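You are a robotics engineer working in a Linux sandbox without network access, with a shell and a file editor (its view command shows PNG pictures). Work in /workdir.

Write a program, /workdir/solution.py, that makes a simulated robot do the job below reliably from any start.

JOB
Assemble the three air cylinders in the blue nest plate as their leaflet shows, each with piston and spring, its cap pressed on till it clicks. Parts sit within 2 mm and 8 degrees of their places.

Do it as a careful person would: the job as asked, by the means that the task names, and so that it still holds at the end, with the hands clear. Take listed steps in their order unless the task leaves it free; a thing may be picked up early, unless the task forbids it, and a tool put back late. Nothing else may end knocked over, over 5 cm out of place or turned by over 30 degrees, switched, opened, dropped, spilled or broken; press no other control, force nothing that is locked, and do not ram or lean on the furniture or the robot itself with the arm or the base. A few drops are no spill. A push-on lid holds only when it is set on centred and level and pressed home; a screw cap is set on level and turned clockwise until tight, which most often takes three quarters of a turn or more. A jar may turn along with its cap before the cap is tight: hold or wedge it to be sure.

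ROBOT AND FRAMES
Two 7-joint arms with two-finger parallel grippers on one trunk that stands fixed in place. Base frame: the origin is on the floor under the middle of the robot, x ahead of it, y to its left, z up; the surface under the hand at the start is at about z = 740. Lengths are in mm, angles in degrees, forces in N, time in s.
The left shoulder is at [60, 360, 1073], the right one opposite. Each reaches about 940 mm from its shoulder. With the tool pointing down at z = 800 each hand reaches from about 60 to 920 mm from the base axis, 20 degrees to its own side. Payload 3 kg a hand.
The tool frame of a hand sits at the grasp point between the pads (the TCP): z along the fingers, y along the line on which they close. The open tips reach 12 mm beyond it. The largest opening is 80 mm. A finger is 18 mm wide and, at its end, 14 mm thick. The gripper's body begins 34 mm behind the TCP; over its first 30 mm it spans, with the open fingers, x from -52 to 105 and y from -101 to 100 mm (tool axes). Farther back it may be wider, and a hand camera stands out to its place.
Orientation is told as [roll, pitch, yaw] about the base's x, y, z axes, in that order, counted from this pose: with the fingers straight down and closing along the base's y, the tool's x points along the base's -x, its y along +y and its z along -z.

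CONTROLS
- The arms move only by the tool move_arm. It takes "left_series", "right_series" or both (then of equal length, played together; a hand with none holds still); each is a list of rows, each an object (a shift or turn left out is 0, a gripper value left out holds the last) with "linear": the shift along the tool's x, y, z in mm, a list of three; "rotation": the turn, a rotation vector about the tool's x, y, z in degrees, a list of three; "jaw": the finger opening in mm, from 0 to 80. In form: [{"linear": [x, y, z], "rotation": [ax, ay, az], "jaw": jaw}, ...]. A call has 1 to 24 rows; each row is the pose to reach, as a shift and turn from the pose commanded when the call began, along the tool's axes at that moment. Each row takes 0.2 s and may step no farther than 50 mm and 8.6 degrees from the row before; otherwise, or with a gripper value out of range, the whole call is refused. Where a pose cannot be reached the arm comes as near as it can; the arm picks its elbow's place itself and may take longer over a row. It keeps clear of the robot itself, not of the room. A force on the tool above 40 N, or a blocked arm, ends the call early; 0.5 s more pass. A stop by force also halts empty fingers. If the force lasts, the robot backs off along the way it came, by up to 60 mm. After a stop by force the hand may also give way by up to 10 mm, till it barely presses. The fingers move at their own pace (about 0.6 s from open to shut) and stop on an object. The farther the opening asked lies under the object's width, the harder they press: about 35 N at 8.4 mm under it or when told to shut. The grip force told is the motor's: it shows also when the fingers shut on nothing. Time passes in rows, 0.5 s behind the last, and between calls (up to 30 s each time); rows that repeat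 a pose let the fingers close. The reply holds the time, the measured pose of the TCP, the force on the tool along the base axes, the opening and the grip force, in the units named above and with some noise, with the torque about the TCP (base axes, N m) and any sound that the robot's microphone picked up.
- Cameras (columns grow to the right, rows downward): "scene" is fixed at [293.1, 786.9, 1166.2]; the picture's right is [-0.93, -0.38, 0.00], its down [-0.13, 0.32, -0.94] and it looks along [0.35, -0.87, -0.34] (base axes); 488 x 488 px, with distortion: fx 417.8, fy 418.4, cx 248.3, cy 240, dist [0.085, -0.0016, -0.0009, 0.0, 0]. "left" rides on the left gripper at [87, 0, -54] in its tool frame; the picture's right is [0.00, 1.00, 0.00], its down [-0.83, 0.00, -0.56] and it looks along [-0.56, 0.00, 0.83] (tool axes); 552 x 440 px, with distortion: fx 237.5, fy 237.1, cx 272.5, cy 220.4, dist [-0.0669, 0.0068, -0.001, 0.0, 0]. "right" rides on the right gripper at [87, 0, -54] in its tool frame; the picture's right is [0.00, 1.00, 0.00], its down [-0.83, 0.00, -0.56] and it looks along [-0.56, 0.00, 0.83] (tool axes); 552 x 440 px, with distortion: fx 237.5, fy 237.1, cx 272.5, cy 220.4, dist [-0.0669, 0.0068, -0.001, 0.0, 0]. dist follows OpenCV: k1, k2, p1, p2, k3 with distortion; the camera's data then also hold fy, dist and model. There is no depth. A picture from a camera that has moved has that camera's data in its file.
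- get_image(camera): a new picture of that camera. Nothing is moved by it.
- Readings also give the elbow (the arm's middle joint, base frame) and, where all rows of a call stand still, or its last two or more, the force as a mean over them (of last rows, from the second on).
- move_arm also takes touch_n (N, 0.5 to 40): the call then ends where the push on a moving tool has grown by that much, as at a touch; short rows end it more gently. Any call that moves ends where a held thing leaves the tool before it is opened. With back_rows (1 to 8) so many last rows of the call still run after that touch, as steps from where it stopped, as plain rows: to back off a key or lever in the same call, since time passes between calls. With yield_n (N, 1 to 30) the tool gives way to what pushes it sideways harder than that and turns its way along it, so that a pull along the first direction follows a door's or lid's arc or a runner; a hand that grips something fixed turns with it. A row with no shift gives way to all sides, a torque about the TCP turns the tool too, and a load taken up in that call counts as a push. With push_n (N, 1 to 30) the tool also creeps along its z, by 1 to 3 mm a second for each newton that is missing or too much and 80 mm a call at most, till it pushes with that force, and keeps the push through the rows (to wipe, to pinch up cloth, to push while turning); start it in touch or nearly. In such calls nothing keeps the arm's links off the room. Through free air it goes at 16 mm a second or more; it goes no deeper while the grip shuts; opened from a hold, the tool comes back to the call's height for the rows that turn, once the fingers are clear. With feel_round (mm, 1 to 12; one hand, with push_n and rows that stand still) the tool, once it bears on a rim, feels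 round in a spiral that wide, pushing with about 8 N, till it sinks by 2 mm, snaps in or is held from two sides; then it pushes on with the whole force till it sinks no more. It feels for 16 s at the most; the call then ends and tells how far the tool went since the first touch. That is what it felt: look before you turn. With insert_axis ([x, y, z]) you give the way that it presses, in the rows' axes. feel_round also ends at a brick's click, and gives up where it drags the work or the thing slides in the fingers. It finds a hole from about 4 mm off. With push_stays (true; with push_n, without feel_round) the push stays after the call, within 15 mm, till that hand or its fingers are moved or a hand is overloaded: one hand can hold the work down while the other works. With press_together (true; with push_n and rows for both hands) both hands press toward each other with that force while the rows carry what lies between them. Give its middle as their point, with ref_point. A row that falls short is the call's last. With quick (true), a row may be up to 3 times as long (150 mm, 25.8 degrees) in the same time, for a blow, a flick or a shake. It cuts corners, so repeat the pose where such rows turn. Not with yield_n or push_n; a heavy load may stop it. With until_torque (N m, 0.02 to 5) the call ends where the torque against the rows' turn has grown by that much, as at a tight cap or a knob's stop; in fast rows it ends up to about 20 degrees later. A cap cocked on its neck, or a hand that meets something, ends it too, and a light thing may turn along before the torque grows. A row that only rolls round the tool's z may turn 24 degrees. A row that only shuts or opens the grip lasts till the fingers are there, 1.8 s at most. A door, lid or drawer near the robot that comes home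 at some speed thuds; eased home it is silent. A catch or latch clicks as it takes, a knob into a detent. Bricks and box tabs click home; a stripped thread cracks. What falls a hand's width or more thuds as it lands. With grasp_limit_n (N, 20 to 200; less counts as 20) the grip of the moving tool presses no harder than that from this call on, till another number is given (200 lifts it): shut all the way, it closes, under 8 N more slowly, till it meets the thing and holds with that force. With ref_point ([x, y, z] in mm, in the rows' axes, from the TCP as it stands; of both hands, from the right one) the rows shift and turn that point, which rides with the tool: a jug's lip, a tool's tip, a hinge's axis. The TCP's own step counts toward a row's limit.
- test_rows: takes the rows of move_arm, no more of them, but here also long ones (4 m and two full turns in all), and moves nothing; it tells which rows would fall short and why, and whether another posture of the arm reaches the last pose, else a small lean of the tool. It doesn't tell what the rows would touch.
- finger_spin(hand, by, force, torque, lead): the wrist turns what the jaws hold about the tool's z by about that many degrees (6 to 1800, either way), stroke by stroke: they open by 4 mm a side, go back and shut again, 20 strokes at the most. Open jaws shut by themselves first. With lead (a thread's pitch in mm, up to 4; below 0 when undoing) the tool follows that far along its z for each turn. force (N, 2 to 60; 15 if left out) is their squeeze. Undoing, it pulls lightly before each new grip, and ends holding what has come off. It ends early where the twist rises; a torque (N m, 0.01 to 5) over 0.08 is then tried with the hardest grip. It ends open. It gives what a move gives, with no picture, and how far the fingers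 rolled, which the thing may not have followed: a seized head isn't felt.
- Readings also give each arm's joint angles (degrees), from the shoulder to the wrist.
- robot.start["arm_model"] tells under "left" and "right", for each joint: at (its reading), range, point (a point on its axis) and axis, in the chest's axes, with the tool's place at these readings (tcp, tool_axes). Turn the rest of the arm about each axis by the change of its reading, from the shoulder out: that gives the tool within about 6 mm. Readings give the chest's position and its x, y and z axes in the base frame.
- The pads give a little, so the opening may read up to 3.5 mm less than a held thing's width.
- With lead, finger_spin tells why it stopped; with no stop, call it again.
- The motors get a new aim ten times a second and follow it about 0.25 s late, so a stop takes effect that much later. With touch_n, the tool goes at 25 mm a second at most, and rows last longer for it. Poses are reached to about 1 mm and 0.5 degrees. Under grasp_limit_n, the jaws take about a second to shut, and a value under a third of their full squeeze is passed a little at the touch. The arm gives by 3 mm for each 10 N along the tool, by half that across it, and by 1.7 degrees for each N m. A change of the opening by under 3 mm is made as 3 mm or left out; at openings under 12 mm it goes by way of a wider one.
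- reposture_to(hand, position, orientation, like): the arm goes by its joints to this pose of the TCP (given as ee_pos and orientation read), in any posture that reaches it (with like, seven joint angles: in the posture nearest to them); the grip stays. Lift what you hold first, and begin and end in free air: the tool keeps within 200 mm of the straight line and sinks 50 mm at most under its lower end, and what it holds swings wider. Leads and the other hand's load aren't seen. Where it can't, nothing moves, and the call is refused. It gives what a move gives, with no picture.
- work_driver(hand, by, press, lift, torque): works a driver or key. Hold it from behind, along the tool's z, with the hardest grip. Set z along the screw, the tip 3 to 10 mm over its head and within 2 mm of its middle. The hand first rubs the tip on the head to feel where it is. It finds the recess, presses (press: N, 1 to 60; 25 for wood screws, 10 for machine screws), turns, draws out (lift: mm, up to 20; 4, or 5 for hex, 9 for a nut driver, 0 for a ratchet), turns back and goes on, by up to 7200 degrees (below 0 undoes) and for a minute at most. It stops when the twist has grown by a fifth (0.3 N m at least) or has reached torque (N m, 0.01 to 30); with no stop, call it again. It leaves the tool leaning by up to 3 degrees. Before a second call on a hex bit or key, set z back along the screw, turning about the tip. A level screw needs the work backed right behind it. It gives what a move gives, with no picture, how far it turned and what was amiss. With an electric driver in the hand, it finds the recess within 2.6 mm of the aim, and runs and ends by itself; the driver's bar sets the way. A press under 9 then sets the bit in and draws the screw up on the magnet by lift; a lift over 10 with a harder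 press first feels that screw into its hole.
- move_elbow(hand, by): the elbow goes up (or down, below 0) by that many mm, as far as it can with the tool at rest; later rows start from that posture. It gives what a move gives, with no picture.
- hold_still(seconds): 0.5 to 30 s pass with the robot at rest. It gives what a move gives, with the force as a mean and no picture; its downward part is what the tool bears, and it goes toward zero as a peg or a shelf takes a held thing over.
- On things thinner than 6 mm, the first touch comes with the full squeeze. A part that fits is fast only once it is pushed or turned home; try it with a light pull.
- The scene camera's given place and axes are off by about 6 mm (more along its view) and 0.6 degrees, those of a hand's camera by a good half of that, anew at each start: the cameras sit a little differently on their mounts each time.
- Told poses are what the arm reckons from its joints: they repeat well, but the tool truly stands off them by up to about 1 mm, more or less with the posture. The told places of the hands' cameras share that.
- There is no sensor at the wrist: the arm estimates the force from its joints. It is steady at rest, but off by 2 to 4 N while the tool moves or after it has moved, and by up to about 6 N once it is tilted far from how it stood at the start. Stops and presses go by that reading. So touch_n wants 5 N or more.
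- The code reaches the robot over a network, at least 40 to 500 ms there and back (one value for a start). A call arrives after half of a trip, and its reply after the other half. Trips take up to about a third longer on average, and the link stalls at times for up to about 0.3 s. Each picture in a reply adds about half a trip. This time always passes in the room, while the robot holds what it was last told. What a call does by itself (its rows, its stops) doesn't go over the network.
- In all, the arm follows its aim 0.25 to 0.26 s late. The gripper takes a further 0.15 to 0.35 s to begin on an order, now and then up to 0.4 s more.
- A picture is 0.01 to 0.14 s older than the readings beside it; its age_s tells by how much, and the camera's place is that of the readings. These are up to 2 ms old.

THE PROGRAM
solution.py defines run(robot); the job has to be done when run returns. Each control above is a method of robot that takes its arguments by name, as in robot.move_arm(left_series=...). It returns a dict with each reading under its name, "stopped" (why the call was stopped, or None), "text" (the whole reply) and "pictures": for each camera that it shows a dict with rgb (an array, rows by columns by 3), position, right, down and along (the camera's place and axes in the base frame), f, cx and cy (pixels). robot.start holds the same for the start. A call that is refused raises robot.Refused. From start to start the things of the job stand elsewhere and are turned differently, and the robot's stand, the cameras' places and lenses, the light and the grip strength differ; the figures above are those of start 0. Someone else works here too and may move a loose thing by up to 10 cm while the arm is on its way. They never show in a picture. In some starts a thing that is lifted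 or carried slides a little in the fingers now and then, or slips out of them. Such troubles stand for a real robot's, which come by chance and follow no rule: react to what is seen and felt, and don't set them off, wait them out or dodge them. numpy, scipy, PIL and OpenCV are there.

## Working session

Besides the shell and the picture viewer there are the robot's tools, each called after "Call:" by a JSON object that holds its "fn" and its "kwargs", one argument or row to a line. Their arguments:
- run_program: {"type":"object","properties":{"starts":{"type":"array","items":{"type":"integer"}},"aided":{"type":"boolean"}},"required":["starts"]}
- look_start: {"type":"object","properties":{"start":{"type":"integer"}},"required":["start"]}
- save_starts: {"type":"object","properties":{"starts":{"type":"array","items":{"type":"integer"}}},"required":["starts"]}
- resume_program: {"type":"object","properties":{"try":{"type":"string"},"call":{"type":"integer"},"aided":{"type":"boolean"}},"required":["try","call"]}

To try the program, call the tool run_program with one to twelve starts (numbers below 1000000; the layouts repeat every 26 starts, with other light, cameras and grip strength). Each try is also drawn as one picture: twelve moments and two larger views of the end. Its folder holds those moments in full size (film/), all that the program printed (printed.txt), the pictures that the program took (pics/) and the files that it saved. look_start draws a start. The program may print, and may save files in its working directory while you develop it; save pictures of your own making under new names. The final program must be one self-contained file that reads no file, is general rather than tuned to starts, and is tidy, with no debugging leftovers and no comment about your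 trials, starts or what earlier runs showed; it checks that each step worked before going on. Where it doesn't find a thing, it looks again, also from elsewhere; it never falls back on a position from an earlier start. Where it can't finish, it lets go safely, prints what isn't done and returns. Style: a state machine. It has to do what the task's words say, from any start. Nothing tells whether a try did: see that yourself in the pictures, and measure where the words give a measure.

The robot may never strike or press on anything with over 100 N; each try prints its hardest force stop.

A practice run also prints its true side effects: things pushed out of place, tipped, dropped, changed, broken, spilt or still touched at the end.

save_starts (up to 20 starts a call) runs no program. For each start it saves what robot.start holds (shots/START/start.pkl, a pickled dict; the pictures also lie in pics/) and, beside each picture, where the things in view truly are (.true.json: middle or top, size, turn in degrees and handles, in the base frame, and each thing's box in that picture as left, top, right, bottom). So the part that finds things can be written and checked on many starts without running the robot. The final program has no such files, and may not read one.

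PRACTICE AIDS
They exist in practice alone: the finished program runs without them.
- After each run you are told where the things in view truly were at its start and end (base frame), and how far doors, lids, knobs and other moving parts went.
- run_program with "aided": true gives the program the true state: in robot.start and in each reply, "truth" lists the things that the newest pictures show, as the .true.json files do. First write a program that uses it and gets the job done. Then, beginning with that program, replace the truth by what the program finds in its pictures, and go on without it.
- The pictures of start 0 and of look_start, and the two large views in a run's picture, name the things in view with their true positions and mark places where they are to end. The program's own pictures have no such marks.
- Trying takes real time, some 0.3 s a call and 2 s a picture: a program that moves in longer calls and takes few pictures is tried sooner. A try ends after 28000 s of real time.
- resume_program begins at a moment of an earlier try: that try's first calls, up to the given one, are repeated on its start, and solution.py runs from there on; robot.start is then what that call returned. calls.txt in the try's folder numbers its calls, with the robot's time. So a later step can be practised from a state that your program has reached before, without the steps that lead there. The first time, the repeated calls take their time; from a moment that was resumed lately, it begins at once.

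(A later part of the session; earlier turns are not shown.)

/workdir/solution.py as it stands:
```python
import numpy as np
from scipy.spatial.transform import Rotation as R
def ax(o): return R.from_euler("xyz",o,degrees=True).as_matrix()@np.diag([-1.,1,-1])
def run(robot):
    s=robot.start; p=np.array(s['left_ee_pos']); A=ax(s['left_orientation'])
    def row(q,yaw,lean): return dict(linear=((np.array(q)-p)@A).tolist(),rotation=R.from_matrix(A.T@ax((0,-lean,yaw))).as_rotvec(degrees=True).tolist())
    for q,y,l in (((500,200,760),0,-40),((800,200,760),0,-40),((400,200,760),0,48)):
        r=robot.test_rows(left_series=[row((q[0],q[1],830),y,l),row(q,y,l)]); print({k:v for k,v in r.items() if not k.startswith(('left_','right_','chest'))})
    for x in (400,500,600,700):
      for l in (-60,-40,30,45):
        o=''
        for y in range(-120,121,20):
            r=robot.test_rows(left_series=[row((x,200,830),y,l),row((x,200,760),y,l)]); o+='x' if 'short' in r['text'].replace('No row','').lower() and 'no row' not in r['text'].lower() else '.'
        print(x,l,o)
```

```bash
            fits = [fit_plate(view, plate, bench.empty_pockets) for view in views if view.sees_around(plate.centre, 40)]
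            plate, support = max(fits, key=lambda fit: fit[1], default=(None, 0.0))
            if support > 0.65:
                bench.plate = plate

    # -- states that find things

    def survey(self):
        """Looks over the whole table and finds the leaflet and the plate."""
        shift = 30.0 * (self.count("survey") - 1)
        if shift > 60:
            return self.fail("the nest plate was not found")
        self.views = []
        for hand, lanes in zip(self.hands, ((470, 300, 130), (-380, -210, -40))):
            self.use(hand)
            hand.set_jaws(80)
            for k, y in enumerate(lanes):
                for x in (450, 600, 750)[::-1 if k % 2 else 1]:
                    self.views.append(self.look_from(Pose(np.array([x - shift, y, 890.0 + shift]), 0.0), rests=1))
        self.bench.leaflet = find_leaflet(self.views)
        self.bench.plate = seek_plate(self.views, *AREA)
        return self.take_bearings if self.bench.plate else self.survey

    def take_bearings(self):
        """Looks at the far side of the table, calibrates both cameras on the plate, and finds the parts."""
        bench, first_seen = self.bench, self.bench.plate
        for hand, lanes in zip(self.hands[::-1], ((-60, -200, -340), (440, 320, 200, 80))):
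            self.use(hand)
            self.views += self.look_over([np.array([bench.leaflet.foot[0] - 70, y, TABLE]) for y in lanes])
            if not any(self.calibrate_camera() for _ in range(3)):
                return self.survey
        bench.plate, plate = first_seen, bench.plate
        bench.note(self.views, *AREA)
        bench.plate = plate
        return self.choose

    def calibrate_camera(self):
        hand, bench = self.hand, self.bench
        centre = bench.plate.centre
        ahead = hand.facing(centre)
        stations = ((70, 0, 20, 0, 850), (0, 0, 20, 70, 850), (0, -22, 10, 0, 850), (0, 0, 30, 0, 820),
                    (0, 22, 60, 0, 860), (0, 0, 20, -70, 850), (-70, 0, 20, 0, 850), (0, 0, 40, 0, 890))
        for back in np.arange(0.0, 400, 15):
            middle = at_height(centre, 0.25 * back) - back * direction(ahead)
            poses = [Pose(middle + turn((ahead + swing) * UP) @ place, np.clip(ahead + swing, -125, 125), lean)
                     for swing, lean, *place in stations]
            if all(hand.reaches(pose) and pose.clearance(80, bench.leaflet.body) > 15 for pose in poses):
                break
        views = [self.look_from(pose) for pose in poses]
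        plate = seek_plate(views[-1:], centre[:2] - 120, centre[:2] + 120)
        if plate is None:
            return False
        plate, support = calibrate(views, plate, POCKETS)
        bench.plate = plate
        return np.median(support) > 0.6 and flat_distance(plate.centre, centre) < 30

    def miss(self, part):
        """Notes that a part is not where it should be, and goes to look for it."""
        if part in self.bench.parts:
            self.bench.parts.remove(part)
        if not part.sure:
            return self.choose
        self.bench.lost[part.kind] += 1
        self.target = part.foot
        return self.search

    def search(self):
        """Looks around the place where a part went missing."""
        if self.count("search") > 10:
            return self.fail("a part could not be found")
        bench, centre = self.bench, at_height(self.target, TABLE)
        self.use_hand_near(centre)
        self.hand.set_jaws(80)
        views = self.look_around(centre)
        if views:
            self.find_plate_in(views, 120)
            bench.note(views, centre[:2] - SEARCH_REACH, centre[:2] + SEARCH_REACH)
        self.suspects = bench.suspects(centre)
        return self.seek_fallen if bench.lost else self.choose

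    def seek_fallen(self):
        """Looks closely at the next place where a lost part may lie, and plans how to take it."""
        bench = self.bench
        if not self.suspects:
            return self.search_everywhere
        place, kinds = self.suspects.pop(0) + 10 * UP, list(bench.lost)
        self.use_hand_near(place)
        for z, reach in ((830.0, 65), (815.0, 14)):
            views = self.look_closely(place, z)
            part = bench.find_fallen(views, kinds, place, reach) if views else None
            if part is None or part.score < 0.3:
                return self.seek_fallen
            place, kinds = part.middle, [part.kind]
        for hand in sorted(self.hands, key=lambda hand: hand is not self.hand):
            for self.plan, self.part in islice(bench.recoveries(hand, part), 0, 120, 8):
                self.use(hand)
                if hand.gets_to(self.plan):
                    bench.lost -= Counter([part.kind])
                    return self.grasp
        return self.seek_fallen

    def search_everywhere(self):
        """Looks over the whole table again, from other places than before."""
        bench, shift = self.bench, 40.0 * (self.count("everywhere") - 1)
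        if shift > 40:
            return self.fail("a part could not be found")
        views = []
        for hand, lanes in zip(self.hands, ((510, 370, 230, 90), (-430, -300, -170, -40))):
            self.use(hand)
            hand.set_jaws(80)
            views += self.look_over([np.array([x - shift, y - shift, TABLE]) for k, y in enumerate(lanes)
                                     for x in (340, 460, 580, 700, 810)[::-1 if k % 2 else 1]])
        self.find_plate_in(views, 300)
        bench.dismissed = []
        bench.note(views, *AREA)
        return self.choose

    # -- states that fetch a part

    def seat(self):
        return at_height(self.bench.plate.pocket(self.step.colour), self.step.release)

    def fitting_pose(self, hand, leans):
        return self.bench.grasp(hand, SHAPES[self.step.kind], self.seat(), leans, but=self.step.colour)

    def choose(self):
        """Picks the part and the hand for the next step."""
        bench = self.bench
        if len(bench.done) == len(self.steps):
            return self.finish
        if self.count("step") > 20:
            return self.fail("it failed too often")
        choices = []
        for hand in self.hands:
            fitting = self.fitting_pose(hand, LEANS[:2])
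            for part in (part for part in bench.parts if part.kind == self.step.kind):
                direct = fitting and bench.grasp(hand, part.shape, part.foot, [fitting.lean], but=part)
                grasp = direct or bench.grasp(hand, part.shape, part.foot, LEANS, but=part)
                if grasp:
                    cost = (300 * (not direct) + 40 * grasp.lean + 60 * (hand is not self.hand)
                            + 0.5 * flat_distance(part.foot, hand.shoulder) + 20000 * max(0.6 - part.score, 0))
                    choices.append((cost, hand, part, [grasp.lean] if direct else LEANS, grasp))
        if not choices:
            return self.search_everywhere
        _, hand, self.part, self.leans, self.plan = min(choices, key=lambda choice: choice[0])
        self.use(hand)
        return self.inspect_part

    def inspect_part(self):
        """Looks at the chosen part from close by, for its exact place and the best way to take it."""
        hand, bench, part = self.hand, self.bench, self.part
        for _ in range(2):
            pose = bench.viewpoint(hand, part.foot + part.shape.rings[0][1] * UP, SAFE_HEIGHT + 15, self.plan.yaw)
            if pose is None:
                break
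            view = self.look_from(pose)
            foot, score = locate(view, part.shape, part.foot, 7)
            least = part.shape.likely + (0.25 - 0.01 * max(view.slant(foot) - 22, 0)) * (part.kind == "spring")
            if score < least or not colour_fits(part.kind, face_colour(view, part.shape, foot)):
                bench.dismissed.append(part.foot)
                return self.miss(part)
            part.foot, part.score = foot, max(score, 0.7)
            plan, self.plan = self.plan, bench.grasp(hand, part.shape, foot, self.leans, but=part, view=view)
            if self.plan is None:
                return self.choose
            if abs(self.plan.yaw - plan.yaw) < 35:
                break
        return self.grasp

    def grasp(self):
        """Takes the part, and notes how it sits in the fingers."""
        hand, part, plan = self.hand, self.part, self.plan
        opening, z = part.shape.width + (7 if part.fallen else 12), plan.position[2]
        self.travel(plan)
        hand.set_jaws(opening)
        if not self.lower(plan.position, (z + 12, z + 5, z + 2, z), lambda hand: hand.position):
            if hand.position[2] > z + 1.5:
                return self.miss(part)
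            hand.move(hand.pose.moved(0.7 * UP))
        hand.set_jaws(0)
        if abs(hand.opening - part.shape.width + 1) > 2.5:
            hand.set_jaws(opening)
            return self.miss(part)
        view = hand.look()
        if not part.fallen:
            seen, score = locate(view, part.shape, part.foot, 3)
            if score > 0.6:
                hand.middle = np.clip((seen - view.tcp) @ view.axes[:, 1], -0.7, 0.7)
        grip = (part.foot - view.tcp) @ view.axes
        grip[1] = hand.middle
        hand.load = Load(part.shape, grip, unit(part.axis @ view.axes * [1, 0, 1]), hand.opening, view)
        hand.clicked = False
        self.bench.parts = [other for other in self.bench.parts if other is not part]
        hand.rise()
        return self.set_down if part.fallen else self.carry

    def carry(self):
        """Takes the part to the plate, and finds the exact place that it goes to."""
        hand, bench, step = self.hand, self.bench, self.step
        self.plan = self.fitting_pose(hand, [hand.pose.lean]) if hand.pose.lean < LEANS[2] else None
        seat = at_height(self.seat(), HOUSING_SEAT)
        shape = POCKET if step.kind in POCKETS else HOUSING
        pose = self.plan and bench.viewpoint(hand, seat + shape.height * UP, hand.safe_height(self.plan.lean),
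                                             self.plan.yaw, self.plan.lean, opening=hand.opening, swings=False)
        if pose is None:
            return self.set_down
        view = self.look_from(pose)
        if hand.load.has_slid(view):
            return self.set_down
        plate, support = fit_plate(self.hide_load(view), bench.plate, bench.empty_pockets)
        if support < 0.5 or flat_distance(plate.pocket(step.colour), seat) > 5:
            return self.follow_plate
        bench.plate = plate
        self.target, score = locate(view, shape, at_height(self.seat(), HOUSING_SEAT), 2.5)
        return self.insert if score > shape.likely - 0.08 else self.follow_plate

    def follow_plate(self):
        """Looks for the plate, which is not where it was."""
        if self.count("plate") > 4:
            return self.fail("the plate or a housing in it was not found again")
        views = self.look_around(self.bench.plate.centre)
        if views:
            self.find_plate_in(views, 150)
        return self.carry if self.hand.load else self.check

    def set_down(self):
        """Stands the held part on a bare spot, from which it can be taken afresh and brought to the plate."""
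        hand, bench = self.hand, self.bench
        takers = [other for other in self.hands if self.fitting_pose(other, LEANS[:2])] or [hand]
        spots = [spot for spot in bench.bare_spots(hand.position)
                 if flat_distance(spot, hand.shoulder) < 720
                 and any(flat_distance(spot, other.shoulder) < 720 for other in takers)]
        for lean, spot in product((hand.load.landing(hand.pose.lean)[0], hand.pose.lean), spots[:160:4]):
            plan = bench.put_down(hand, spot, lean)
            if plan and hand.gets_to(plan):
                break
        else:
            return self.fail("there is no free place to set a part down")
        self.travel(plan)
        self.lower(spot, (TABLE + 12, TABLE - 6))
        part = Part(self.part.kind, at_height(hand.foot, TABLE))
        bench.parts.append(part)
        bench.dismissed = [place for place in bench.dismissed if flat_distance(place, spot) > 20]
        self.open_and_rise()
        return self.finish if self.trouble else self.choose

    # -- states that fit a part

    def insert(self):
        """Lowers the part into its place, and tries a little to each side where it meets a rim."""
        hand, step = self.hand, self.step
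        for nudge in NUDGES:
            place = self.target + nudge
            hand.go(hand.pose.moved(at_height(place - hand.foot, 0.0)), stride=15.0, rests=2)
            heights = [gate + above for gate in step.gates for above in (7.5, 5.5, 3.5, 1.8)
                       if gate + above < hand.foot[2] - 0.5]
            if self.lower(place, heights):
                self.lower(place, [step.release - 1.0 * (step.kind != "spring")])
            if hand.foot[2] < step.release + 1.8:
                if step.kind == "cap":
                    return self.press
                self.open_and_rise()
                return self.check
            hand.move(hand.pose.moved(7.5 * UP), rests=2)
            if hand.load.has_slid(hand.look()):
                break
        return self.set_down

    def push_till_click(self):
        hand = self.hand
        for force in (18, 24, 30):
            if not hand.clicked:
                hand.move(hand.pose.moved(-16 * UP), stride=1.0, touch_n=force)
                hand.move(hand.pose.moved(1.5 * UP))

    def press(self):
        """Presses the cap home until it clicks: in the grip, else with the fingertips on both sides of the rod."""
        hand = self.hand
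        if self.count("press") > 3:
            return self.fail("the cap does not click")
        if hand.load:
            self.push_till_click()
            self.open_and_rise()
        else:
            above = at_height(self.target, self.step.seat + CAP.height + 15)
            self.travel(Pose(above, hand.pose.yaw))
            hand.set_jaws(15)
            self.lower(above, (above[2] + 8, above[2]), lambda hand: hand.position)
            self.push_till_click()
        return self.check

    def check(self):
        """Looks whether the part is in its place; from other sides too, if it doesn't seem so."""
        hand, bench, step = self.hand, self.bench, self.step
        yaw = hand.pose.yaw
        for swing in (0, 50, -50):
            pose = bench.viewpoint(hand, at_height(self.seat(), step.seat + 10), SAFE_HEIGHT + 20, yaw + swing)
            view = self.look_from(pose or hand.pose)
            plate, support = fit_plate(view, bench.plate, bench.empty_pockets)
            if support < 0.4 or flat_distance(plate.pocket(step.colour), self.seat()) > 5:
                return self.follow_plate
            self.target = plate.pocket(step.colour)
            if step.shows_in(view, self.target):
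                if step.kind == "cap" and not hand.clicked:
                    return self.press
                bench.done.append(step)
                return self.choose
        return self.miss(Part(step.kind, self.target))

    # -- states that deal with trouble

    def let_go_of_nothing(self):
        """The part has slipped out; over its place it may have fallen into it."""
        hand = self.hand
        part, hand.load = Part(self.part.kind, hand.foot), None
        hand.take_stock()
        hand.rise()
        hand.set_jaws(80)
        if part.kind == self.step.kind and flat_distance(part.foot, self.seat()) < 30:
            return self.check
        return self.miss(part)

    def back_off(self):
        """The hand has met something, or fell short."""
        if self.count("blocked") > 4:
            return self.report
        hand = self.hand
        hand.take_stock()
        hand.move(hand.pose.moved(40 * UP + 40 * unit(at_height(hand.shoulder - hand.position, 0.0))))
        if self.bench.foreign is None:
            return self.survey
        return self.set_down if hand.load else self.choose

    def finish(self):
        if self.hand.load and self.count("last set-down") == 1:
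            return self.set_down
        self.travel(self.hand.park)
        return self.report

    def report(self):
        left = self.steps[len(self.bench.done):]
        if left:
            print(f"Stopped: {self.trouble or 'the arm is blocked'}. Not fitted: "
                  + ", ".join(f"{step} of the {step.colour} cylinder" for step in left))
        else:
            print("All three cylinders are assembled.")


def run(robot):
    Job(robot).run()
E
cat > dev/trace.py <<'E'


# ======== development tracing
import pickle, time, traceback
np.set_printoptions(precision=1,suppress=True,linewidth=220)
LOG=[]; STATE=['']; JOB=[None]; T0=time.time(); OUT=[]; BRIEF=[]
def P(*a):
    OUT.append(' '.join(map(str,a))); print(*a,flush=True)
def B(*a):
    P(*a); BRIEF.append(OUT[-1].strip())
NAME={'red cylinder housing':'red','silver cylinder housing':'silver','black cylinder housing':'black','white piston':'white','small brass piston':'brass','return spring':'spring','blue end cap':'cap'}
def _truth(kind,near,r=40):
    seen={}
    for l in LOG[-4:]:
        for t in l['truth'] or []:
            if NAME.get(t['name'])==kind and flat_distance(t['centre'],near)<r: seen[tuple(t['centre'])]=(t['centre'],t['tilt'],t['yaw'])
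    return list(seen.values())
def _look(self):
    rep=self.robot.get_image(camera=self.side); picture=rep['pictures'][self.side]
    class R:
        def get_image(s,camera): return rep
    robot,self.robot=self.robot,R()
    view=_look0(self); self.robot=robot
    j=JOB[0]; ld=self.load
    LOG.append(dict(tag='%d %s'%(len(j.bench.done),STATE[0]),hand=self.side,pic=picture,pos=self.read('ee_pos'),ori=self.read('orientation'),width=self.opening,truth=rep.get('truth'),mount=self.mount.value.copy(),load=ld and dict(kind=j.part.kind,grip=ld.grip,axis=ld.axis),plate=j.bench.plate and (j.bench.plate.centre,j.bench.plate.yaw),target=j.target,bias=self.bias,parts=[(p.kind,p.foot,p.score) for p in j.bench.parts],lost=dict(j.bench.lost)))
    return view
_look0=Hand.look; Hand.look=_look
_send0=Hand.send; NCALL=[0]; CARRIED=[0.0,0.0]
def _send(self,rows,**o):
    p0=self.position
    try: return _send0(self,rows,**o)
    finally:
        if self.load: CARRIED[0]+=np.linalg.norm(self.position-p0); CARRIED[1]+=np.linalg.norm(self.position-p0)
        else: CARRIED[1]=0
        r=self.reply; extra=[l for l in r['text'].split('\n') if not l.startswith(('left','right','chest','time','stopped','stops so'))]
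        if r['stopped'] or extra or (o.get('touch_n') and STATE[0] in('insert','press')):
            j=JOB[0]; f=self.foot if self.load else self.position
            P('      call',f-(at_height(j.target,0) if j.target is not None and STATE[0] in('insert','press') else 0),'F',r[self.side+'_ft_force'],'w',self.opening,o.get('touch_n',''),(r['stopped'] or '').replace('the force on the tool changed by as much as was asked; the commanded pose now lies on the row\'s line, as far along as the tool got','TOUCH')[:200],extra or '')
Hand.send=_send
_locate0=locate
def locate(view,shape,guess,reach):
    f,s=_locate0(view,shape,guess,reach)
    P('    locate#%d'%(len(LOG)-1),[k for k,v in {**SHAPES,'housing':HOUSING,'pocket':POCKET}.items() if v is shape][-1:],f,'d',(f-guess)[:2],'score %.2f slant %.0f'%(s,view.slant(f))); return f,s
_fp0=fit_plate
def fit_plate(view,guess,empty,**k):
    p,s=_fp0(view,guess,empty,**k); P('    plate#%d'%(len(LOG)-1),p.centre-guess.centre,'%.2f support %.2f'%(p.yaw-guess.yaw,s)); return p,s
_cal0=calibrate
def calibrate(views,guess,empty):
    p,s=_cal0(views,guess,empty); P('    cal',views[0].mount.value,p.centre,'%.1f'%p.yaw,np.round(100*s)); return p,s
_coil0=coil_in_bore
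def coil_in_bore(view,foot):
    s=_coil0(view,foot); P('    coil %.2f'%s); return s
_note0=Bench.note
def _note(self,*a,**k):
    _note0(self,*a,**k); P('    parts',' '.join('%s(%d,%d)%.2f'%(p.kind,*p.foot[:2],p.score) for p in self.parts),'lost',dict(self.lost))
Bench.note=_note
_ff0=Bench.find_fallen
def _ff(self,views,kinds,centre,reach):
    p=_ff0(self,views,kinds,centre,reach); LOG[-1]['fallen']=dict(n=len(views),kinds=kinds,centre=centre,reach=reach)
    B('    fallen#%d'%(len(LOG)-1),p.kind,p.middle,'tilt %.0f bear %.0f score %.2f'%(tilt_of(p.axis),bearing(p.axis),p.score),'true',_truth(p.kind,centre,90)); return p
Bench.find_fallen=_ff
_pd0=Bench.put_down
def _pd(self,hand,spot,lean):
    p=_pd0(self,hand,spot,lean)
    if p: P('    put_down',spot[:2],'yaw %.0f lean %.0f tilt %.0f'%(p.yaw,p.lean,tilt_of(p.axes@hand.load.axis)))
    return p
Bench.put_down=_pd
def _wrap(name):
    f=getattr(Job,name)
    def g(self):
        STATE[0]=name; h=self.hand
        (B if name in 'search search_everywhere follow_plate set_down back_off'.split() or name=='grasp' and self.part.fallen else P)('[%d] %s %s t=%.0f'%(len(self.bench.done),name,h.side,h.reply['time']), ('yaw %.0f lean %.0f'%(self.plan.yaw,self.plan.lean)) if name in('grasp','insert') else '', ('%s %s'%(self.part.kind,self.part.foot[:2])) if name=='inspect_part' else '')
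        try: return f(self)
        except (Slipped,Blocked) as e: B('  !!',type(e).__name__,name,self.part and self.part.kind,self.hand.position,'carried %.0f (this %.0f)'%tuple(CARRIED),(self.hand.reply['stopped'] or '')[:110]); raise
    setattr(Job,name,g)
for _n in STATES: 
    if hasattr(Job,_n): _wrap(_n)
_hs0=Load.has_slid
def _hs(self,later):
    r=_hs0(self,later)
    if r: B('    SLID#%d'%(len(LOG)-1),JOB[0].part.kind)
    return r
Load.has_slid=_hs
def main(robot): JOB[0].run()
def run(robot):
    JOB[0]=Job(robot)
    try: main(robot)
    except Exception: B(traceback.format_exc())
    pickle.dump(LOG,open('log.pkl','wb'))
    open('brief.txt','w').write('\n'.join(BRIEF)+'\ncarried %.0f\n'%CARRIED[0])
    print(('\n'+' '*70)*40+'\n'+OUT[-1],'done',len(JOB[0].bench.done),JOB[0].trouble)
E
sed -i "s/STATES='.*'.split()/STATES='survey take_bearings search seek_fallen search_everywhere choose inspect_part grasp carry follow_plate set_down insert press check let_go_of_nothing back_off finish report'.split()/" dev/build.sh
cat > dev/t_plan.py <<'E'
import sys; sys.path.insert(0,'dev')
from t_fall import *
L=pickle.load(open('runs/012_start8/log.pkl','rb'))
M={l['hand']:l['mount'] for l in L}
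for l in L: l['mount']=M[l['hand']]
vs=[view(l) for l in L[:21]+L[29:33]]
class Rb: start=pickle.load(open('shots/8/start.pkl','rb'))
b=Bench(); b.leaflet=find_leaflet(vs); b.plate=Plate(*L[50]['plate']); b.note(vs,*AREA); h=Hand(Rb,'left')
print(b.suspects(np.array([600,100,740.])),b.foreign.sum())
for kind,tilt,z in (('spring',90,6.4),('white',100.5,None),('brass',97,None),('red',90,20),('red',180,None),('cap',180,None),('cap',90,None)):
  for be in (0,100,180):
    ax=np.sin(np.radians(tilt))*direction(be)+np.cos(np.radians(tilt))*UP
    p=Part(kind,np.array([680,-150,0.]),1,ax); p.foot=p.foot+(TABLE-p.body[:,2].min())*UP
    t=time.time(); r=next(b.recoveries(h,p),None)
    if r is None: print(kind,tilt,be,None); continue
    pose,q=r; ld=Load(q.shape,(q.foot-pose.position)@pose.axes,unit(q.axis@pose.axes*[1,0,1])); h.load=ld
    lean,c=ld.landing(pose.lean); sp=b.bare_spots(pose.position); pd=next(filter(None,(b.put_down(h,s,lean) for s in sp[:160:4])),None)
    print(kind,tilt,be,'yaw %.0f lean %.0f z %.1f bite %.1f -> lean %.0f tilt %.0f'%(pose.yaw,pose.lean,pose.position[2],ld.bite,lean,tilt_of(Pose(0,0,lean).axes@ld.axis)),pd and (pd.position,round(pd.yaw)),'%.1fs'%(time.time()-t)); h.load=None
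h.load=Load(SPRING,np.array([0,0,16.]),np.array([0,0,-1.]))
t=time.time(); print([p.position for p in b.way_round(h,Pose(np.array([400,100,816.]),0),Pose(np.array([560,100,816.]),0))],time.time()-t)
E
python3 dev/t_plan.py
```

```text
[array([600., 100., 740.]), array([494.6 ,  92.34, 740.  ]), array([511.31,  32.63, 740.  ]), array([477.89, 152.04, 740.  ])] 12360
spring 90 0 yaw -0 lean 20 z 755.8 bite 4.9 -> lean -44 tilt 26 (array([ 603.05, -138.09,  756.57]), -122) 0.2s
spring 90 100 yaw -80 lean 20 z 755.8 bite 4.9 -> lean -44 tilt 26 (array([ 681.65, -101.74,  756.57]), 63) 0.2s
spring 90 180 yaw -0 lean 15 z 756.1 bite 5.2 -> lean -45 tilt 30 (array([ 562.14, -237.46,  756.58]), 50) 0.2s
white 100.5 0 yaw -0 lean 15 z 755.7 bite 9.6 -> lean 15 tilt 101 (array([ 716.49, -126.61,  755.74]), -17) 0.1s
white 100.5 100 yaw -80 lean 20 z 755.6 bite 9.7 -> lean -60 tilt 21 None 0.2s
white 100.5 180 yaw -0 lean 30 z 756.8 bite 5.1 -> lean -58 tilt 13 (array([ 563.28, -236.12,  768.83]), 50) 0.1s
brass 97 0 yaw -0 lean 15 z 755.1 bite 9.4 -> lean 15 tilt 97 (array([ 716.72, -126.68,  754.96]), -17) 0.1s
brass 97 100 yaw -80 lean 25 z 756.3 bite 5.2 -> lean -59 tilt 13 (array([ 563.16, -236.26,  768.24]), 50) 0.1s
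brass 97 180 yaw -0 lean 25 z 756.2 bite 5.2 -> lean -59 tilt 13 (array([ 563.16, -236.26,  768.24]), 50) 0.1s
red 90 0 yaw -0 lean 10 z 763.9 bite 16.2 -> lean 10 tilt 90 (array([ 704.42, -127.12,  763.94]), -37) 0.3s
red 90 100 yaw -80 lean 30 z 761.5 bite 8.6 -> lean -58 tilt 2 (array([ 560.34, -224.58,  767.2 ]), 51) 0.3s
red 90 180 yaw -0 lean 30 z 761.5 bite 8.6 -> lean -58 tilt 2 (array([ 560.35, -239.59,  767.2 ]), 50) 0.3s
red 180 0 yaw -39 lean 30 z 757.9 bite 10.1 -> lean -58 tilt 92 None 0.9s
red 180 100 yaw -39 lean 30 z 757.9 bite 10.1 -> lean -58 tilt 92 None 0.9s
red 180 180 yaw -39 lean 30 z 757.9 bite 10.1 -> lean -58 tilt 92 None 0.9s
cap 180 0 yaw -39 lean 15 z 755.3 bite 4.0 -> lean -53 tilt 112 (array([ 547.8 , -236.79,  762.12]), 49) 0.3s
cap 180 100 yaw -39 lean 15 z 755.3 bite 4.0 -> lean -53 tilt 112 (array([ 547.8 , -236.79,  762.12]), 49) 0.3s
cap 180 180 yaw -39 lean 15 z 755.3 bite 4.0 -> lean -53 tilt 112 (array([ 547.8 , -236.79,  762.12]), 49) 0.3s
cap 90 0 yaw -0 lean 10 z 763.9 bite 8.0 -> lean 10 tilt 90 (array([ 685.4 , -139.31,  763.94]), -39) 0.2s
cap 90 100 yaw -80 lean 30 z 761.5 bite 7.9 -> lean -46 tilt 14 None 0.3s
cap 90 180 yaw -0 lean 30 z 763.6 bite 7.9 -> lean -46 tilt 14 (array([ 604.97, -135.05,  757.98]), -122) 0.2s
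[array([399.97, 196.7 , 816.  ]), array([530.94, 233.35, 816.  ])] 0.05491137504577637
```

```bash
cd /workdir; ls; ls dev src runs; wc -l src/*.py dev/*.py; cat dev/build.sh
```

```text
dev
pics
runs
shots
solution.py
src
start0
tools.py
dev:
ba.py
base.py
build.sh
cam.py
data.py
lib.py
m1.py
mounts.pkl
sheet.py
t_blob.py
t_chk.py
t_chk2.py
t_close.py
t_coil.py
t_col.py
t_det.py
t_det2.py
t_disc.py
t_disc2.py
t_fall.py
t_fall2.py
t_fall3.py
t_find.py
t_hand.py
t_inhand.py
t_leaf.py
t_ly.py
t_mounts.py
t_neg.py
t_plan.py
t_plate.py
t_plate2.py
t_spr.py
trace.py
x1.py
x2.py
x3.py

runs:
003_start5
004_start5
005_start5
006_start5
007_start26
007_start30
007_start32
007_start35
007_start41
007_start42
007_start46
007_start49
008_start8
009_start8
010_start8
011_start8
012_start26
012_start8
013_start8

src:
a_head.py
b_view.py
c_plate.py
d_parts.py
e_hand.py
f_bench.py
g_job.py
    48 src/a_head.py
   199 src/b_view.py
   120 src/c_plate.py
   409 src/d_parts.py
   238 src/e_hand.py
   229 src/f_bench.py
   466 src/g_job.py
    51 dev/ba.py
    38 dev/base.py
    28 dev/cam.py
     5 dev/data.py
    18 dev/lib.py
    20 dev/m1.py
    13 dev/sheet.py
    37 dev/t_blob.py
    12 dev/t_chk.py
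    18 dev/t_chk2.py
    21 dev/t_close.py
    25 dev/t_coil.py
    22 dev/t_col.py
    31 dev/t_det.py
    16 dev/t_det2.py
     7 dev/t_disc.py
    22 dev/t_disc2.py
    28 dev/t_fall.py
    17 dev/t_fall2.py
    26 dev/t_fall3.py
    25 dev/t_find.py
    34 dev/t_hand.py
    25 dev/t_inhand.py
    21 dev/t_leaf.py
    31 dev/t_ly.py
    33 dev/t_mounts.py
    12 dev/t_neg.py
    20 dev/t_plan.py
    13 dev/t_plate.py
    31 dev/t_plate2.py
    24 dev/t_spr.py
    91 dev/trace.py
    65 dev/x1.py
    69 dev/x2.py
    29 dev/x3.py
  2687 total
#!/bin/bash
cd /workdir
if [ "$1" = final ]; then cat src/[a-z]_*.py > solution.py; else
{ cat src/[a-z]_*.py; echo; echo "STATES='survey take_bearings search seek_fallen search_everywhere choose inspect_part grasp carry follow_plate set_down insert press check let_go_of_nothing back_off finish report'.split()"; cat dev/trace.py; [ -n "$1" ] && cat "$1"; } > solution.py; fi
python3 -c "import ast;ast.parse(open('solution.py').read())" && wc -l solution.py
```

```bash
cd /workdir; cat src/a_head.py src/b_view.py src/c_plate.py
```

```text
"""Assembles three air cylinders in their nest plate, in the order that the leaflet shows.

All lengths are in mm, angles in degrees and forces in N, in the robot's base frame.
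"""
from collections import Counter
from dataclasses import dataclass, field
from functools import cached_property
from itertools import islice, permutations, product

import cv2
import numpy as np
from scipy.spatial.transform import Rotation

TABLE = 740.0
UP = np.array([0.0, 0.0, 1.0])


def unit(v):
    return v / np.maximum(np.linalg.norm(v, axis=-1, keepdims=True), 1e-9)


def direction(angle):
    return np.array([np.cos(np.radians(angle)), np.sin(np.radians(angle)), 0.0])


def bearing(v):
    return float(np.degrees(np.arctan2(v[1], v[0])))


def wrap(angle):
    return (angle + 180.0) % 360.0 - 180.0


def flat_distance(a, b):
    return float(np.hypot(a[0] - b[0], a[1] - b[1]))


def at_height(p, z):
    return np.array([p[0], p[1], z], float)


def turn(rotvec):
    return Rotation.from_rotvec(rotvec, degrees=True).as_matrix()


def tool_axes(orientation):
    return Rotation.from_euler("xyz", orientation, degrees=True).as_matrix() @ np.diag([-1.0, 1.0, -1.0])


# ---------------------------------------------------------------- pictures

CAMERA_PLACE = np.array([86.7, 0.0, -53.7])


class Mount:
    """Corrections to a hand camera's told pose: a shift in the tool frame, a turn, and a change of height."""

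    def __init__(self):
        self.value = np.zeros(7)


class View:
    """A hand camera's picture with the pose that it was taken from."""

    def __init__(self, picture, axes, opening, mount):
        self.picture, self.axes, self.opening, self.mount = picture, axes, opening, mount
        told = np.array([picture["right"], picture["down"], picture["along"]]).T
        self.told_axes = Rotation.from_matrix(told).as_matrix()
        self.rgb = np.ascontiguousarray(picture["rgb"][..., :3])
        self.clear = self.clear_of_hand()

    @cached_property
    def smooth(self):
        return cv2.GaussianBlur(self.rgb.astype(np.float32), (0, 0), 0.6)

    @cached_property
    def grain(self):
        """Per pixel, the direction of an edge there as a doubled angle, fading where contrast is weak."""
        return edge_field(cv2.GaussianBlur(np.log(self.rgb.astype(np.float32) + 25), (0, 0), 0.9), 0.022)

    @cached_property
    def stripes(self):
        """The same for fine stripes, like those of a coil."""
        image = cv2.GaussianBlur(np.log(self.rgb.astype(np.float32).mean(2) + 25), (0, 0), 0.5)
        a, b, c = (cv2.Sobel(image, cv2.CV_32F, dx, 2 - dx, scale=1 / 4) for dx in (2, 1, 0))
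        xx, xy, yy = (cv2.GaussianBlur(k, (0, 0), 0.8) for k in (a * a + b * b, b * (a + c), b * b + c * c))
        return np.dstack([xx - yy, 2 * xy]) / (xx + yy + 0.04 ** 2)[..., None]

    @property
    def tcp(self):
        return self.picture["position"] - self.axes @ CAMERA_PLACE + self.mount.value[6] * UP

    @property
    def eye(self):
        return self.tcp + self.axes @ (CAMERA_PLACE + self.mount.value[:3])

    def project(self, points):
        q = (points - self.eye) @ (self.told_axes @ turn(self.mount.value[3:6]))
        depth = np.maximum(q[..., 2], 1.0)
        x, y = np.clip(q[..., 0] / depth, -2, 2), np.clip(q[..., 1] / depth, -2, 2)
        pic = self.picture
        k1, k2, p1, p2, k3 = pic.get("dist", np.zeros(5))
        r2 = x * x + y * y
        gain = 1 + r2 * (k1 + r2 * (k2 + r2 * k3))
        u = pic["f"] * (x * gain + 2 * p1 * x * y + p2 * (r2 + 2 * x * x)) + pic["cx"]
        v = pic.get("fy", pic["f"]) * (y * gain + p1 * (r2 + 2 * y * y) + 2 * p2 * x * y) + pic["cy"]
        return np.stack([u, v], -1)

    def clear_of_hand(self):
        """The mask of the pixels that neither the fingers nor the palm hide."""
        mask = np.zeros(self.rgb.shape[:2], np.uint8)
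        mask[3:-3, 3:-3] = 1
        for side in (-1, 1):
            corners = [(x, side * (self.opening / 2 + y), z) for x in (-11, 12)
                       for y, z in ((-1.5, 14), (17, 14), (-1.5, -12), (32, -34), (5, -34))]
            uv = self.project(self.tcp + np.array(corners) @ self.axes.T)
            cv2.fillConvexPoly(mask, cv2.convexHull(np.round(uv).astype(np.int32)), 0)
        palm = self.project(self.tcp + self.axes @ [30.0, 0.0, -32.0])
        mask[int(palm[1]) - 20:] = 0
        return mask

    def hide(self, points, margin):
        """Takes the outline of a body with these corners out of the mask."""
        hull = cv2.convexHull(np.round(self.project(points)).astype(np.int32))
        cv2.fillConvexPoly(self.clear, hull, 0)
        cv2.polylines(self.clear, [hull], True, 0, 2 * margin)

    def sees(self, uv):
        rows, columns = self.clear.shape
        u = np.clip(np.round(uv[..., 0]).astype(int), 0, columns - 1)
        v = np.clip(np.round(uv[..., 1]).astype(int), 0, rows - 1)
        return self.clear[v, u] > 0

    def sees_around(self, point, radius):
        return self.sees(self.project(point + radius * np.array([direction(a) for a in range(0, 360, 90)]))).all()

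    def slant(self, point):
        """The angle between the plumb line and the line of sight to a point."""
        return np.degrees(np.arctan2(flat_distance(self.eye, point), self.eye[2] - point[2]))

    def colour(self, points):
        """The typical colour of those of the points that are in view."""
        uv = self.project(points)
        colours = sample(self.rgb, uv)[self.sees(uv)]
        return np.median(colours, 0) + 1.0 if len(colours) else np.ones(3)


def sample(image, uv, how=cv2.INTER_LINEAR):
    """Reads an image at an array of pixel places of any shape."""
    grid = uv.astype(np.float32).reshape(-1, uv.shape[-2], 2)
    out = cv2.remap(image, grid, None, how, borderMode=cv2.BORDER_REPLICATE)
    return out.reshape(uv.shape[:-1] + image.shape[2:])


def level_grid(low, high, z, step):
    """Points of a level plane; x grows along the columns and y along the rows."""
    x, y = np.meshgrid(np.arange(low[0], high[0], step), np.arange(low[1], high[1], step))
    return np.stack([x, y, np.full_like(x, z)], -1)


def from_above(views, grid, convert=lambda image: image):
    """Puts pictures together on a level plane, each where it looks down most steeply.

    `convert` is applied to each of them first; it takes and gives an image with channels.
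    """
    total, weights = 0.0, 1e-9
    for view in views:
        uv = view.project(grid)
        steepness = (view.eye[2] - grid[0, 0, 2]) / np.linalg.norm(grid - view.eye, axis=-1)
        weight = (view.sees(uv) * steepness ** 16)[..., None]
        total, weights = total + convert(sample(view.smooth, uv)) * weight, weights + weight
    return (total / weights).astype(np.float32)


def stand_out(image):
    """From 0 where an image of the table looks like its surroundings to 1 where something stands out."""
    ground = cv2.medianBlur(image.astype(np.uint8), 31)
    return np.clip((np.abs(np.log((image + 25) / (ground + 25.0))).max(2, keepdims=True) - 0.08) / 0.2, 0, 1)


def peaks(score, least):
    return (score > least) & (score >= cv2.dilate(score, np.ones((9, 9), np.uint8)))


def edge_field(image, faint):
    gx, gy = (cv2.Sobel(image, cv2.CV_32F, dx, 1 - dx, scale=1 / 8) for dx in (1, 0))
    xx, xy, yy = ((a * b).sum(2) for a, b in ((gx, gx), (gx, gy), (gy, gy)))
    return np.dstack([xx - yy, 2 * xy]) / (xx + yy + faint ** 2)[..., None]


def edge_pixels(view, points, tangents):
    """Projects model edges; gives their pixels and their normals in the picture."""
    uv = view.project(points)
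    along = unit(view.project(points + 0.3 * tangents) - uv)
    return uv, np.stack([-along[..., 1], along[..., 0]], -1)


def find_edges(view, points, tangents, reach):
    """Seeks the picture's edge within `reach` pixels of each model point.

    Gives the pixels found, the normals, and weights from 0 (no edge there) to 1.
    """
    uv, normal = edge_pixels(view, points, tangents)
    along = np.stack([normal[:, 1], -normal[:, 0]], -1)
    steps = np.arange(-reach - 2.0, reach + 2.01, 0.5)
    line = uv[:, None] + steps[None, :, None] * normal[:, None]
    profile = np.mean([sample(view.smooth, line + k * along[:, None], cv2.INTER_CUBIC) for k in (-1, 0, 1)], 0)
    slope = np.linalg.norm(profile[:, 3:] - profile[:, :-3], axis=2)
    place = (steps[3:] + steps[:-3]) / 2
    crests = (slope[:, 1:-1] >= slope[:, :-2]) & (slope[:, 1:-1] > slope[:, 2:])
    best = 1 + np.argmax(crests * slope[:, 1:-1] * np.exp(-0.5 * (place[1:-1] / reach) ** 2), 1)
    row = np.arange(len(uv))
    before, top, after = slope[row, best - 1], slope[row, best], slope[row, best + 1]
    shift = place[best] + 0.25 * np.clip((after - before) / np.maximum(2 * top - before - after, 1e-6), -1, 1)
    contrast = top / (profile.mean((1, 2)) + 25.0)
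    weight = contrast ** 2 / (contrast ** 2 + 0.08 ** 2) * crests.any(1) * view.sees(uv)
    return uv + shift[:, None] * normal, normal, weight


def fit_edges(views, model, start, spread, reaches):
    """Fits parameters so that a model's edges lie on those of the pictures.

    `model(parameters, k)` gives the edge points and tangents for the k-th view; `spread` tells how
    far each parameter may be off at the start. Gives the parameters and, for each view, the share
    of the visible model edges that the picture bears out.
    """
    start, spread = np.array(start, float), np.array(spread, float)
    value = start.copy()

    def gaps(x):
        return np.concatenate([view.project(model(x, k)[0]) for k, view in enumerate(views)]) - pixels

    for reach in reaches:
        found = [find_edges(view, *model(value, k), reach) for k, view in enumerate(views)]
        pixels, normals, weights = (np.concatenate(column) for column in zip(*found))
        gap = np.sum(gaps(value) * normals, 1)
        slopes = np.stack([np.sum(gaps(value + d) * normals, 1) - gap for d in 0.01 * np.eye(len(value))], 1) / 0.01
        step = np.zeros(len(value))
        for scale in np.geomspace(reach, max(0.35, reach / 4), 6):
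            trust = 4 * weights / (1 + ((gap + slopes @ step) / scale) ** 2) ** 2
            step = -np.linalg.solve(slopes.T * trust @ slopes + np.diag(spread ** -2),
                                    slopes.T @ (trust * gap) + (value - start) / spread ** 2)
        value = value + step
    borne = np.split(weights * (np.abs(np.sum(gaps(value) * normals, 1)) < 0.9), len(views))
    return value, np.array([b.sum() / max(view.sees(f[0]).sum(), 0.3 * len(b))
                            for view, b, f in zip(views, borne, found)])


# ---------------------------------------------------------------- the nest plate

PLATE_HALF = np.array([96.0, 38.0])
PLATE_TOP = TABLE + 18.0
HOUSING_SEAT = PLATE_TOP - 8.0
POCKET_RADIUS = 20.4
POCKETS = {"red": (-62.0, 5.0), "silver": (0.0, 5.0), "black": (62.0, 5.0)}
LABEL = (-93.4, -36.15, 93.4, -19.9)
RED_MARK = (-89.0, -32.9, -77.7, -23.2)
BLACK_MARK = (35.1, -32.8, 46.5, -23.3)


def box_edges(x0, y0, x1, y1, step):
    corners = np.array([(x0, y0, 0), (x1, y0, 0), (x1, y1, 0), (x0, y1, 0)], float)
    rows = []
    for a, b in zip(corners, np.roll(corners, -1, 0)):
        length = np.linalg.norm(b - a)
        way = (b - a) / length
        rows += [np.r_[a + s * way, way] for s in np.linspace(2, length - 2, max(4, int(length / step)))]
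    return np.array(rows)


def ring_edges(centre, radius, angles):
    out = np.stack([np.cos(np.radians(angles)), np.sin(np.radians(angles)), 0.0 * angles], -1)
    return np.hstack([centre + radius * out, np.cross(UP, out)])


@dataclass
class Plate:
    """The plate's pose: the middle of its top face, and the bearing from the red to the black pocket."""
    centre: np.ndarray
    yaw: float

    def pocket(self, colour):
        return self.centre + turn(self.yaw * UP) @ np.r_[POCKETS[colour], 0.0]

    def local(self, points):
        return (points - self.centre) @ turn(self.yaw * UP)

    def gap(self, points):
        """How far points lie outside the plate, seen from above."""
        return np.linalg.norm(np.maximum(np.abs(self.local(points)[..., :2]) - PLATE_HALF, 0), axis=-1)

    @property
    def body(self):
        return self.centre + level_grid(-PLATE_HALF, PLATE_HALF + 1, 0.0, 4.0).reshape(-1, 3) @ turn(self.yaw * UP).T

    def edges(self, local):
        axes = turn(self.yaw * UP)
        return self.centre + local[:, :3] @ axes.T, local[:, 3:] @ axes.T


def plate_edges(empty):
    """The edges of the plate's top face in its own frame, with the rims of the empty pockets."""
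    edges = [box_edges(*LABEL, 4), box_edges(*RED_MARK, 3), box_edges(*BLACK_MARK, 3)]
    edges += [ring_edges(np.r_[POCKETS[c], 0.0], POCKET_RADIUS, np.arange(0.0, 360, 9)) for c in empty]
    return np.vstack(edges)


def label_pattern(yaw, step):
    """How the plate's label and the blue around it look from above, and the mask of both."""
    grid = level_grid((-106, -106), (106.1, 106.1), 0.0, step) @ turn(yaw * UP)

    def inside(x0, y0, x1, y1):
        return (grid[..., 0] > x0) & (grid[..., 0] < x1) & (grid[..., 1] > y0) & (grid[..., 1] < y1)

    pattern = np.empty(grid.shape, np.float32)
    pattern[:] = (65, 90, 115)
    pattern[inside(*LABEL)] = (220, 215, 205)
    for x0, x1 in ((-74, -47), (-13, 24), (49, 87)):
        pattern[inside(x0, -32, x1, -24)] = (140, 137, 130)
    pattern[inside(*RED_MARK)] = (210, 60, 45)
    pattern[inside(*BLACK_MARK)] = (45, 45, 45)
    return cv2.GaussianBlur(pattern, (0, 0), 0.8), inside(-96, -39, 96, -13).astype(np.float32)


def seek_plate(views, low, high):
    """Finds the plate by its label within a rectangle of the table; gives None if it isn't there."""
    step = 3.0
    grid = level_grid(np.array(low) - 106, np.array(high) + 106, PLATE_TOP, step)
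    mosaic = cv2.GaussianBlur(from_above(views, grid), (0, 0), 0.5)
    mosaic += np.random.default_rng(0).normal(0, 4, grid.shape).astype(np.float32)
    matches = []
    for yaw in np.arange(-180.0, 180.0, 3.0):
        pattern, mask = label_pattern(yaw, step)
        score = np.nan_to_num(cv2.matchTemplate(mosaic, pattern, cv2.TM_CCOEFF_NORMED, mask=mask))
        _, best, _, (column, row) = cv2.minMaxLoc(score)
        matches.append((best, yaw, grid[row, column] + [106, 106, 0]))
    best, yaw, centre = max(matches, key=lambda match: match[0])
    return Plate(centre, yaw) if best > 0.55 else None


def fit_plate(view, guess, empty, reaches=(6, 3, 1.5)):
    """Refines the plate's pose in one picture; also gives how well the picture bears it out."""
    local = plate_edges(empty)
    value, support = fit_edges([view], lambda x, _: Plate(x[:3], x[3]).edges(local),
                               np.r_[guess.centre, guess.yaw], np.array([10, 10, 1.0, 10]), reaches)
    return Plate(value[:3], value[3]), support[0]


def calibrate(views, guess, empty):
    """Fits a camera's mount to pictures of the plate from several sides; gives the plate and the support.

    Each picture may be a little off by itself, as the arm's reckoning is.
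    """
    mount, local = views[0].mount, plate_edges(empty)

    def model(x, k):
        mount.value = x[:7]
        own = x[10 + 4 * k:14 + 4 * k]
        return Plate(at_height(x[7:9], PLATE_TOP) + own[:3], x[9] + own[3]).edges(local)

    value = np.r_[np.zeros(7), guess.centre[:2], guess.yaw, np.zeros(4 * len(views))]
    spread = np.r_[4, 4, 4, 0.4, 0.4, 0.4, 1, 10, 10, 10, np.tile([0.25, 0.25, 0.25, 0.15], len(views))]
    value, support = fit_edges(views, model, value, spread, (12, 12, 8, 5, 3, 2, 1.5))
    mount.value = value[:7]
    steady = np.abs(value[10:]).max() < 1.5
    return Plate(at_height(value[7:9], PLATE_TOP), value[9]), support * steady
```

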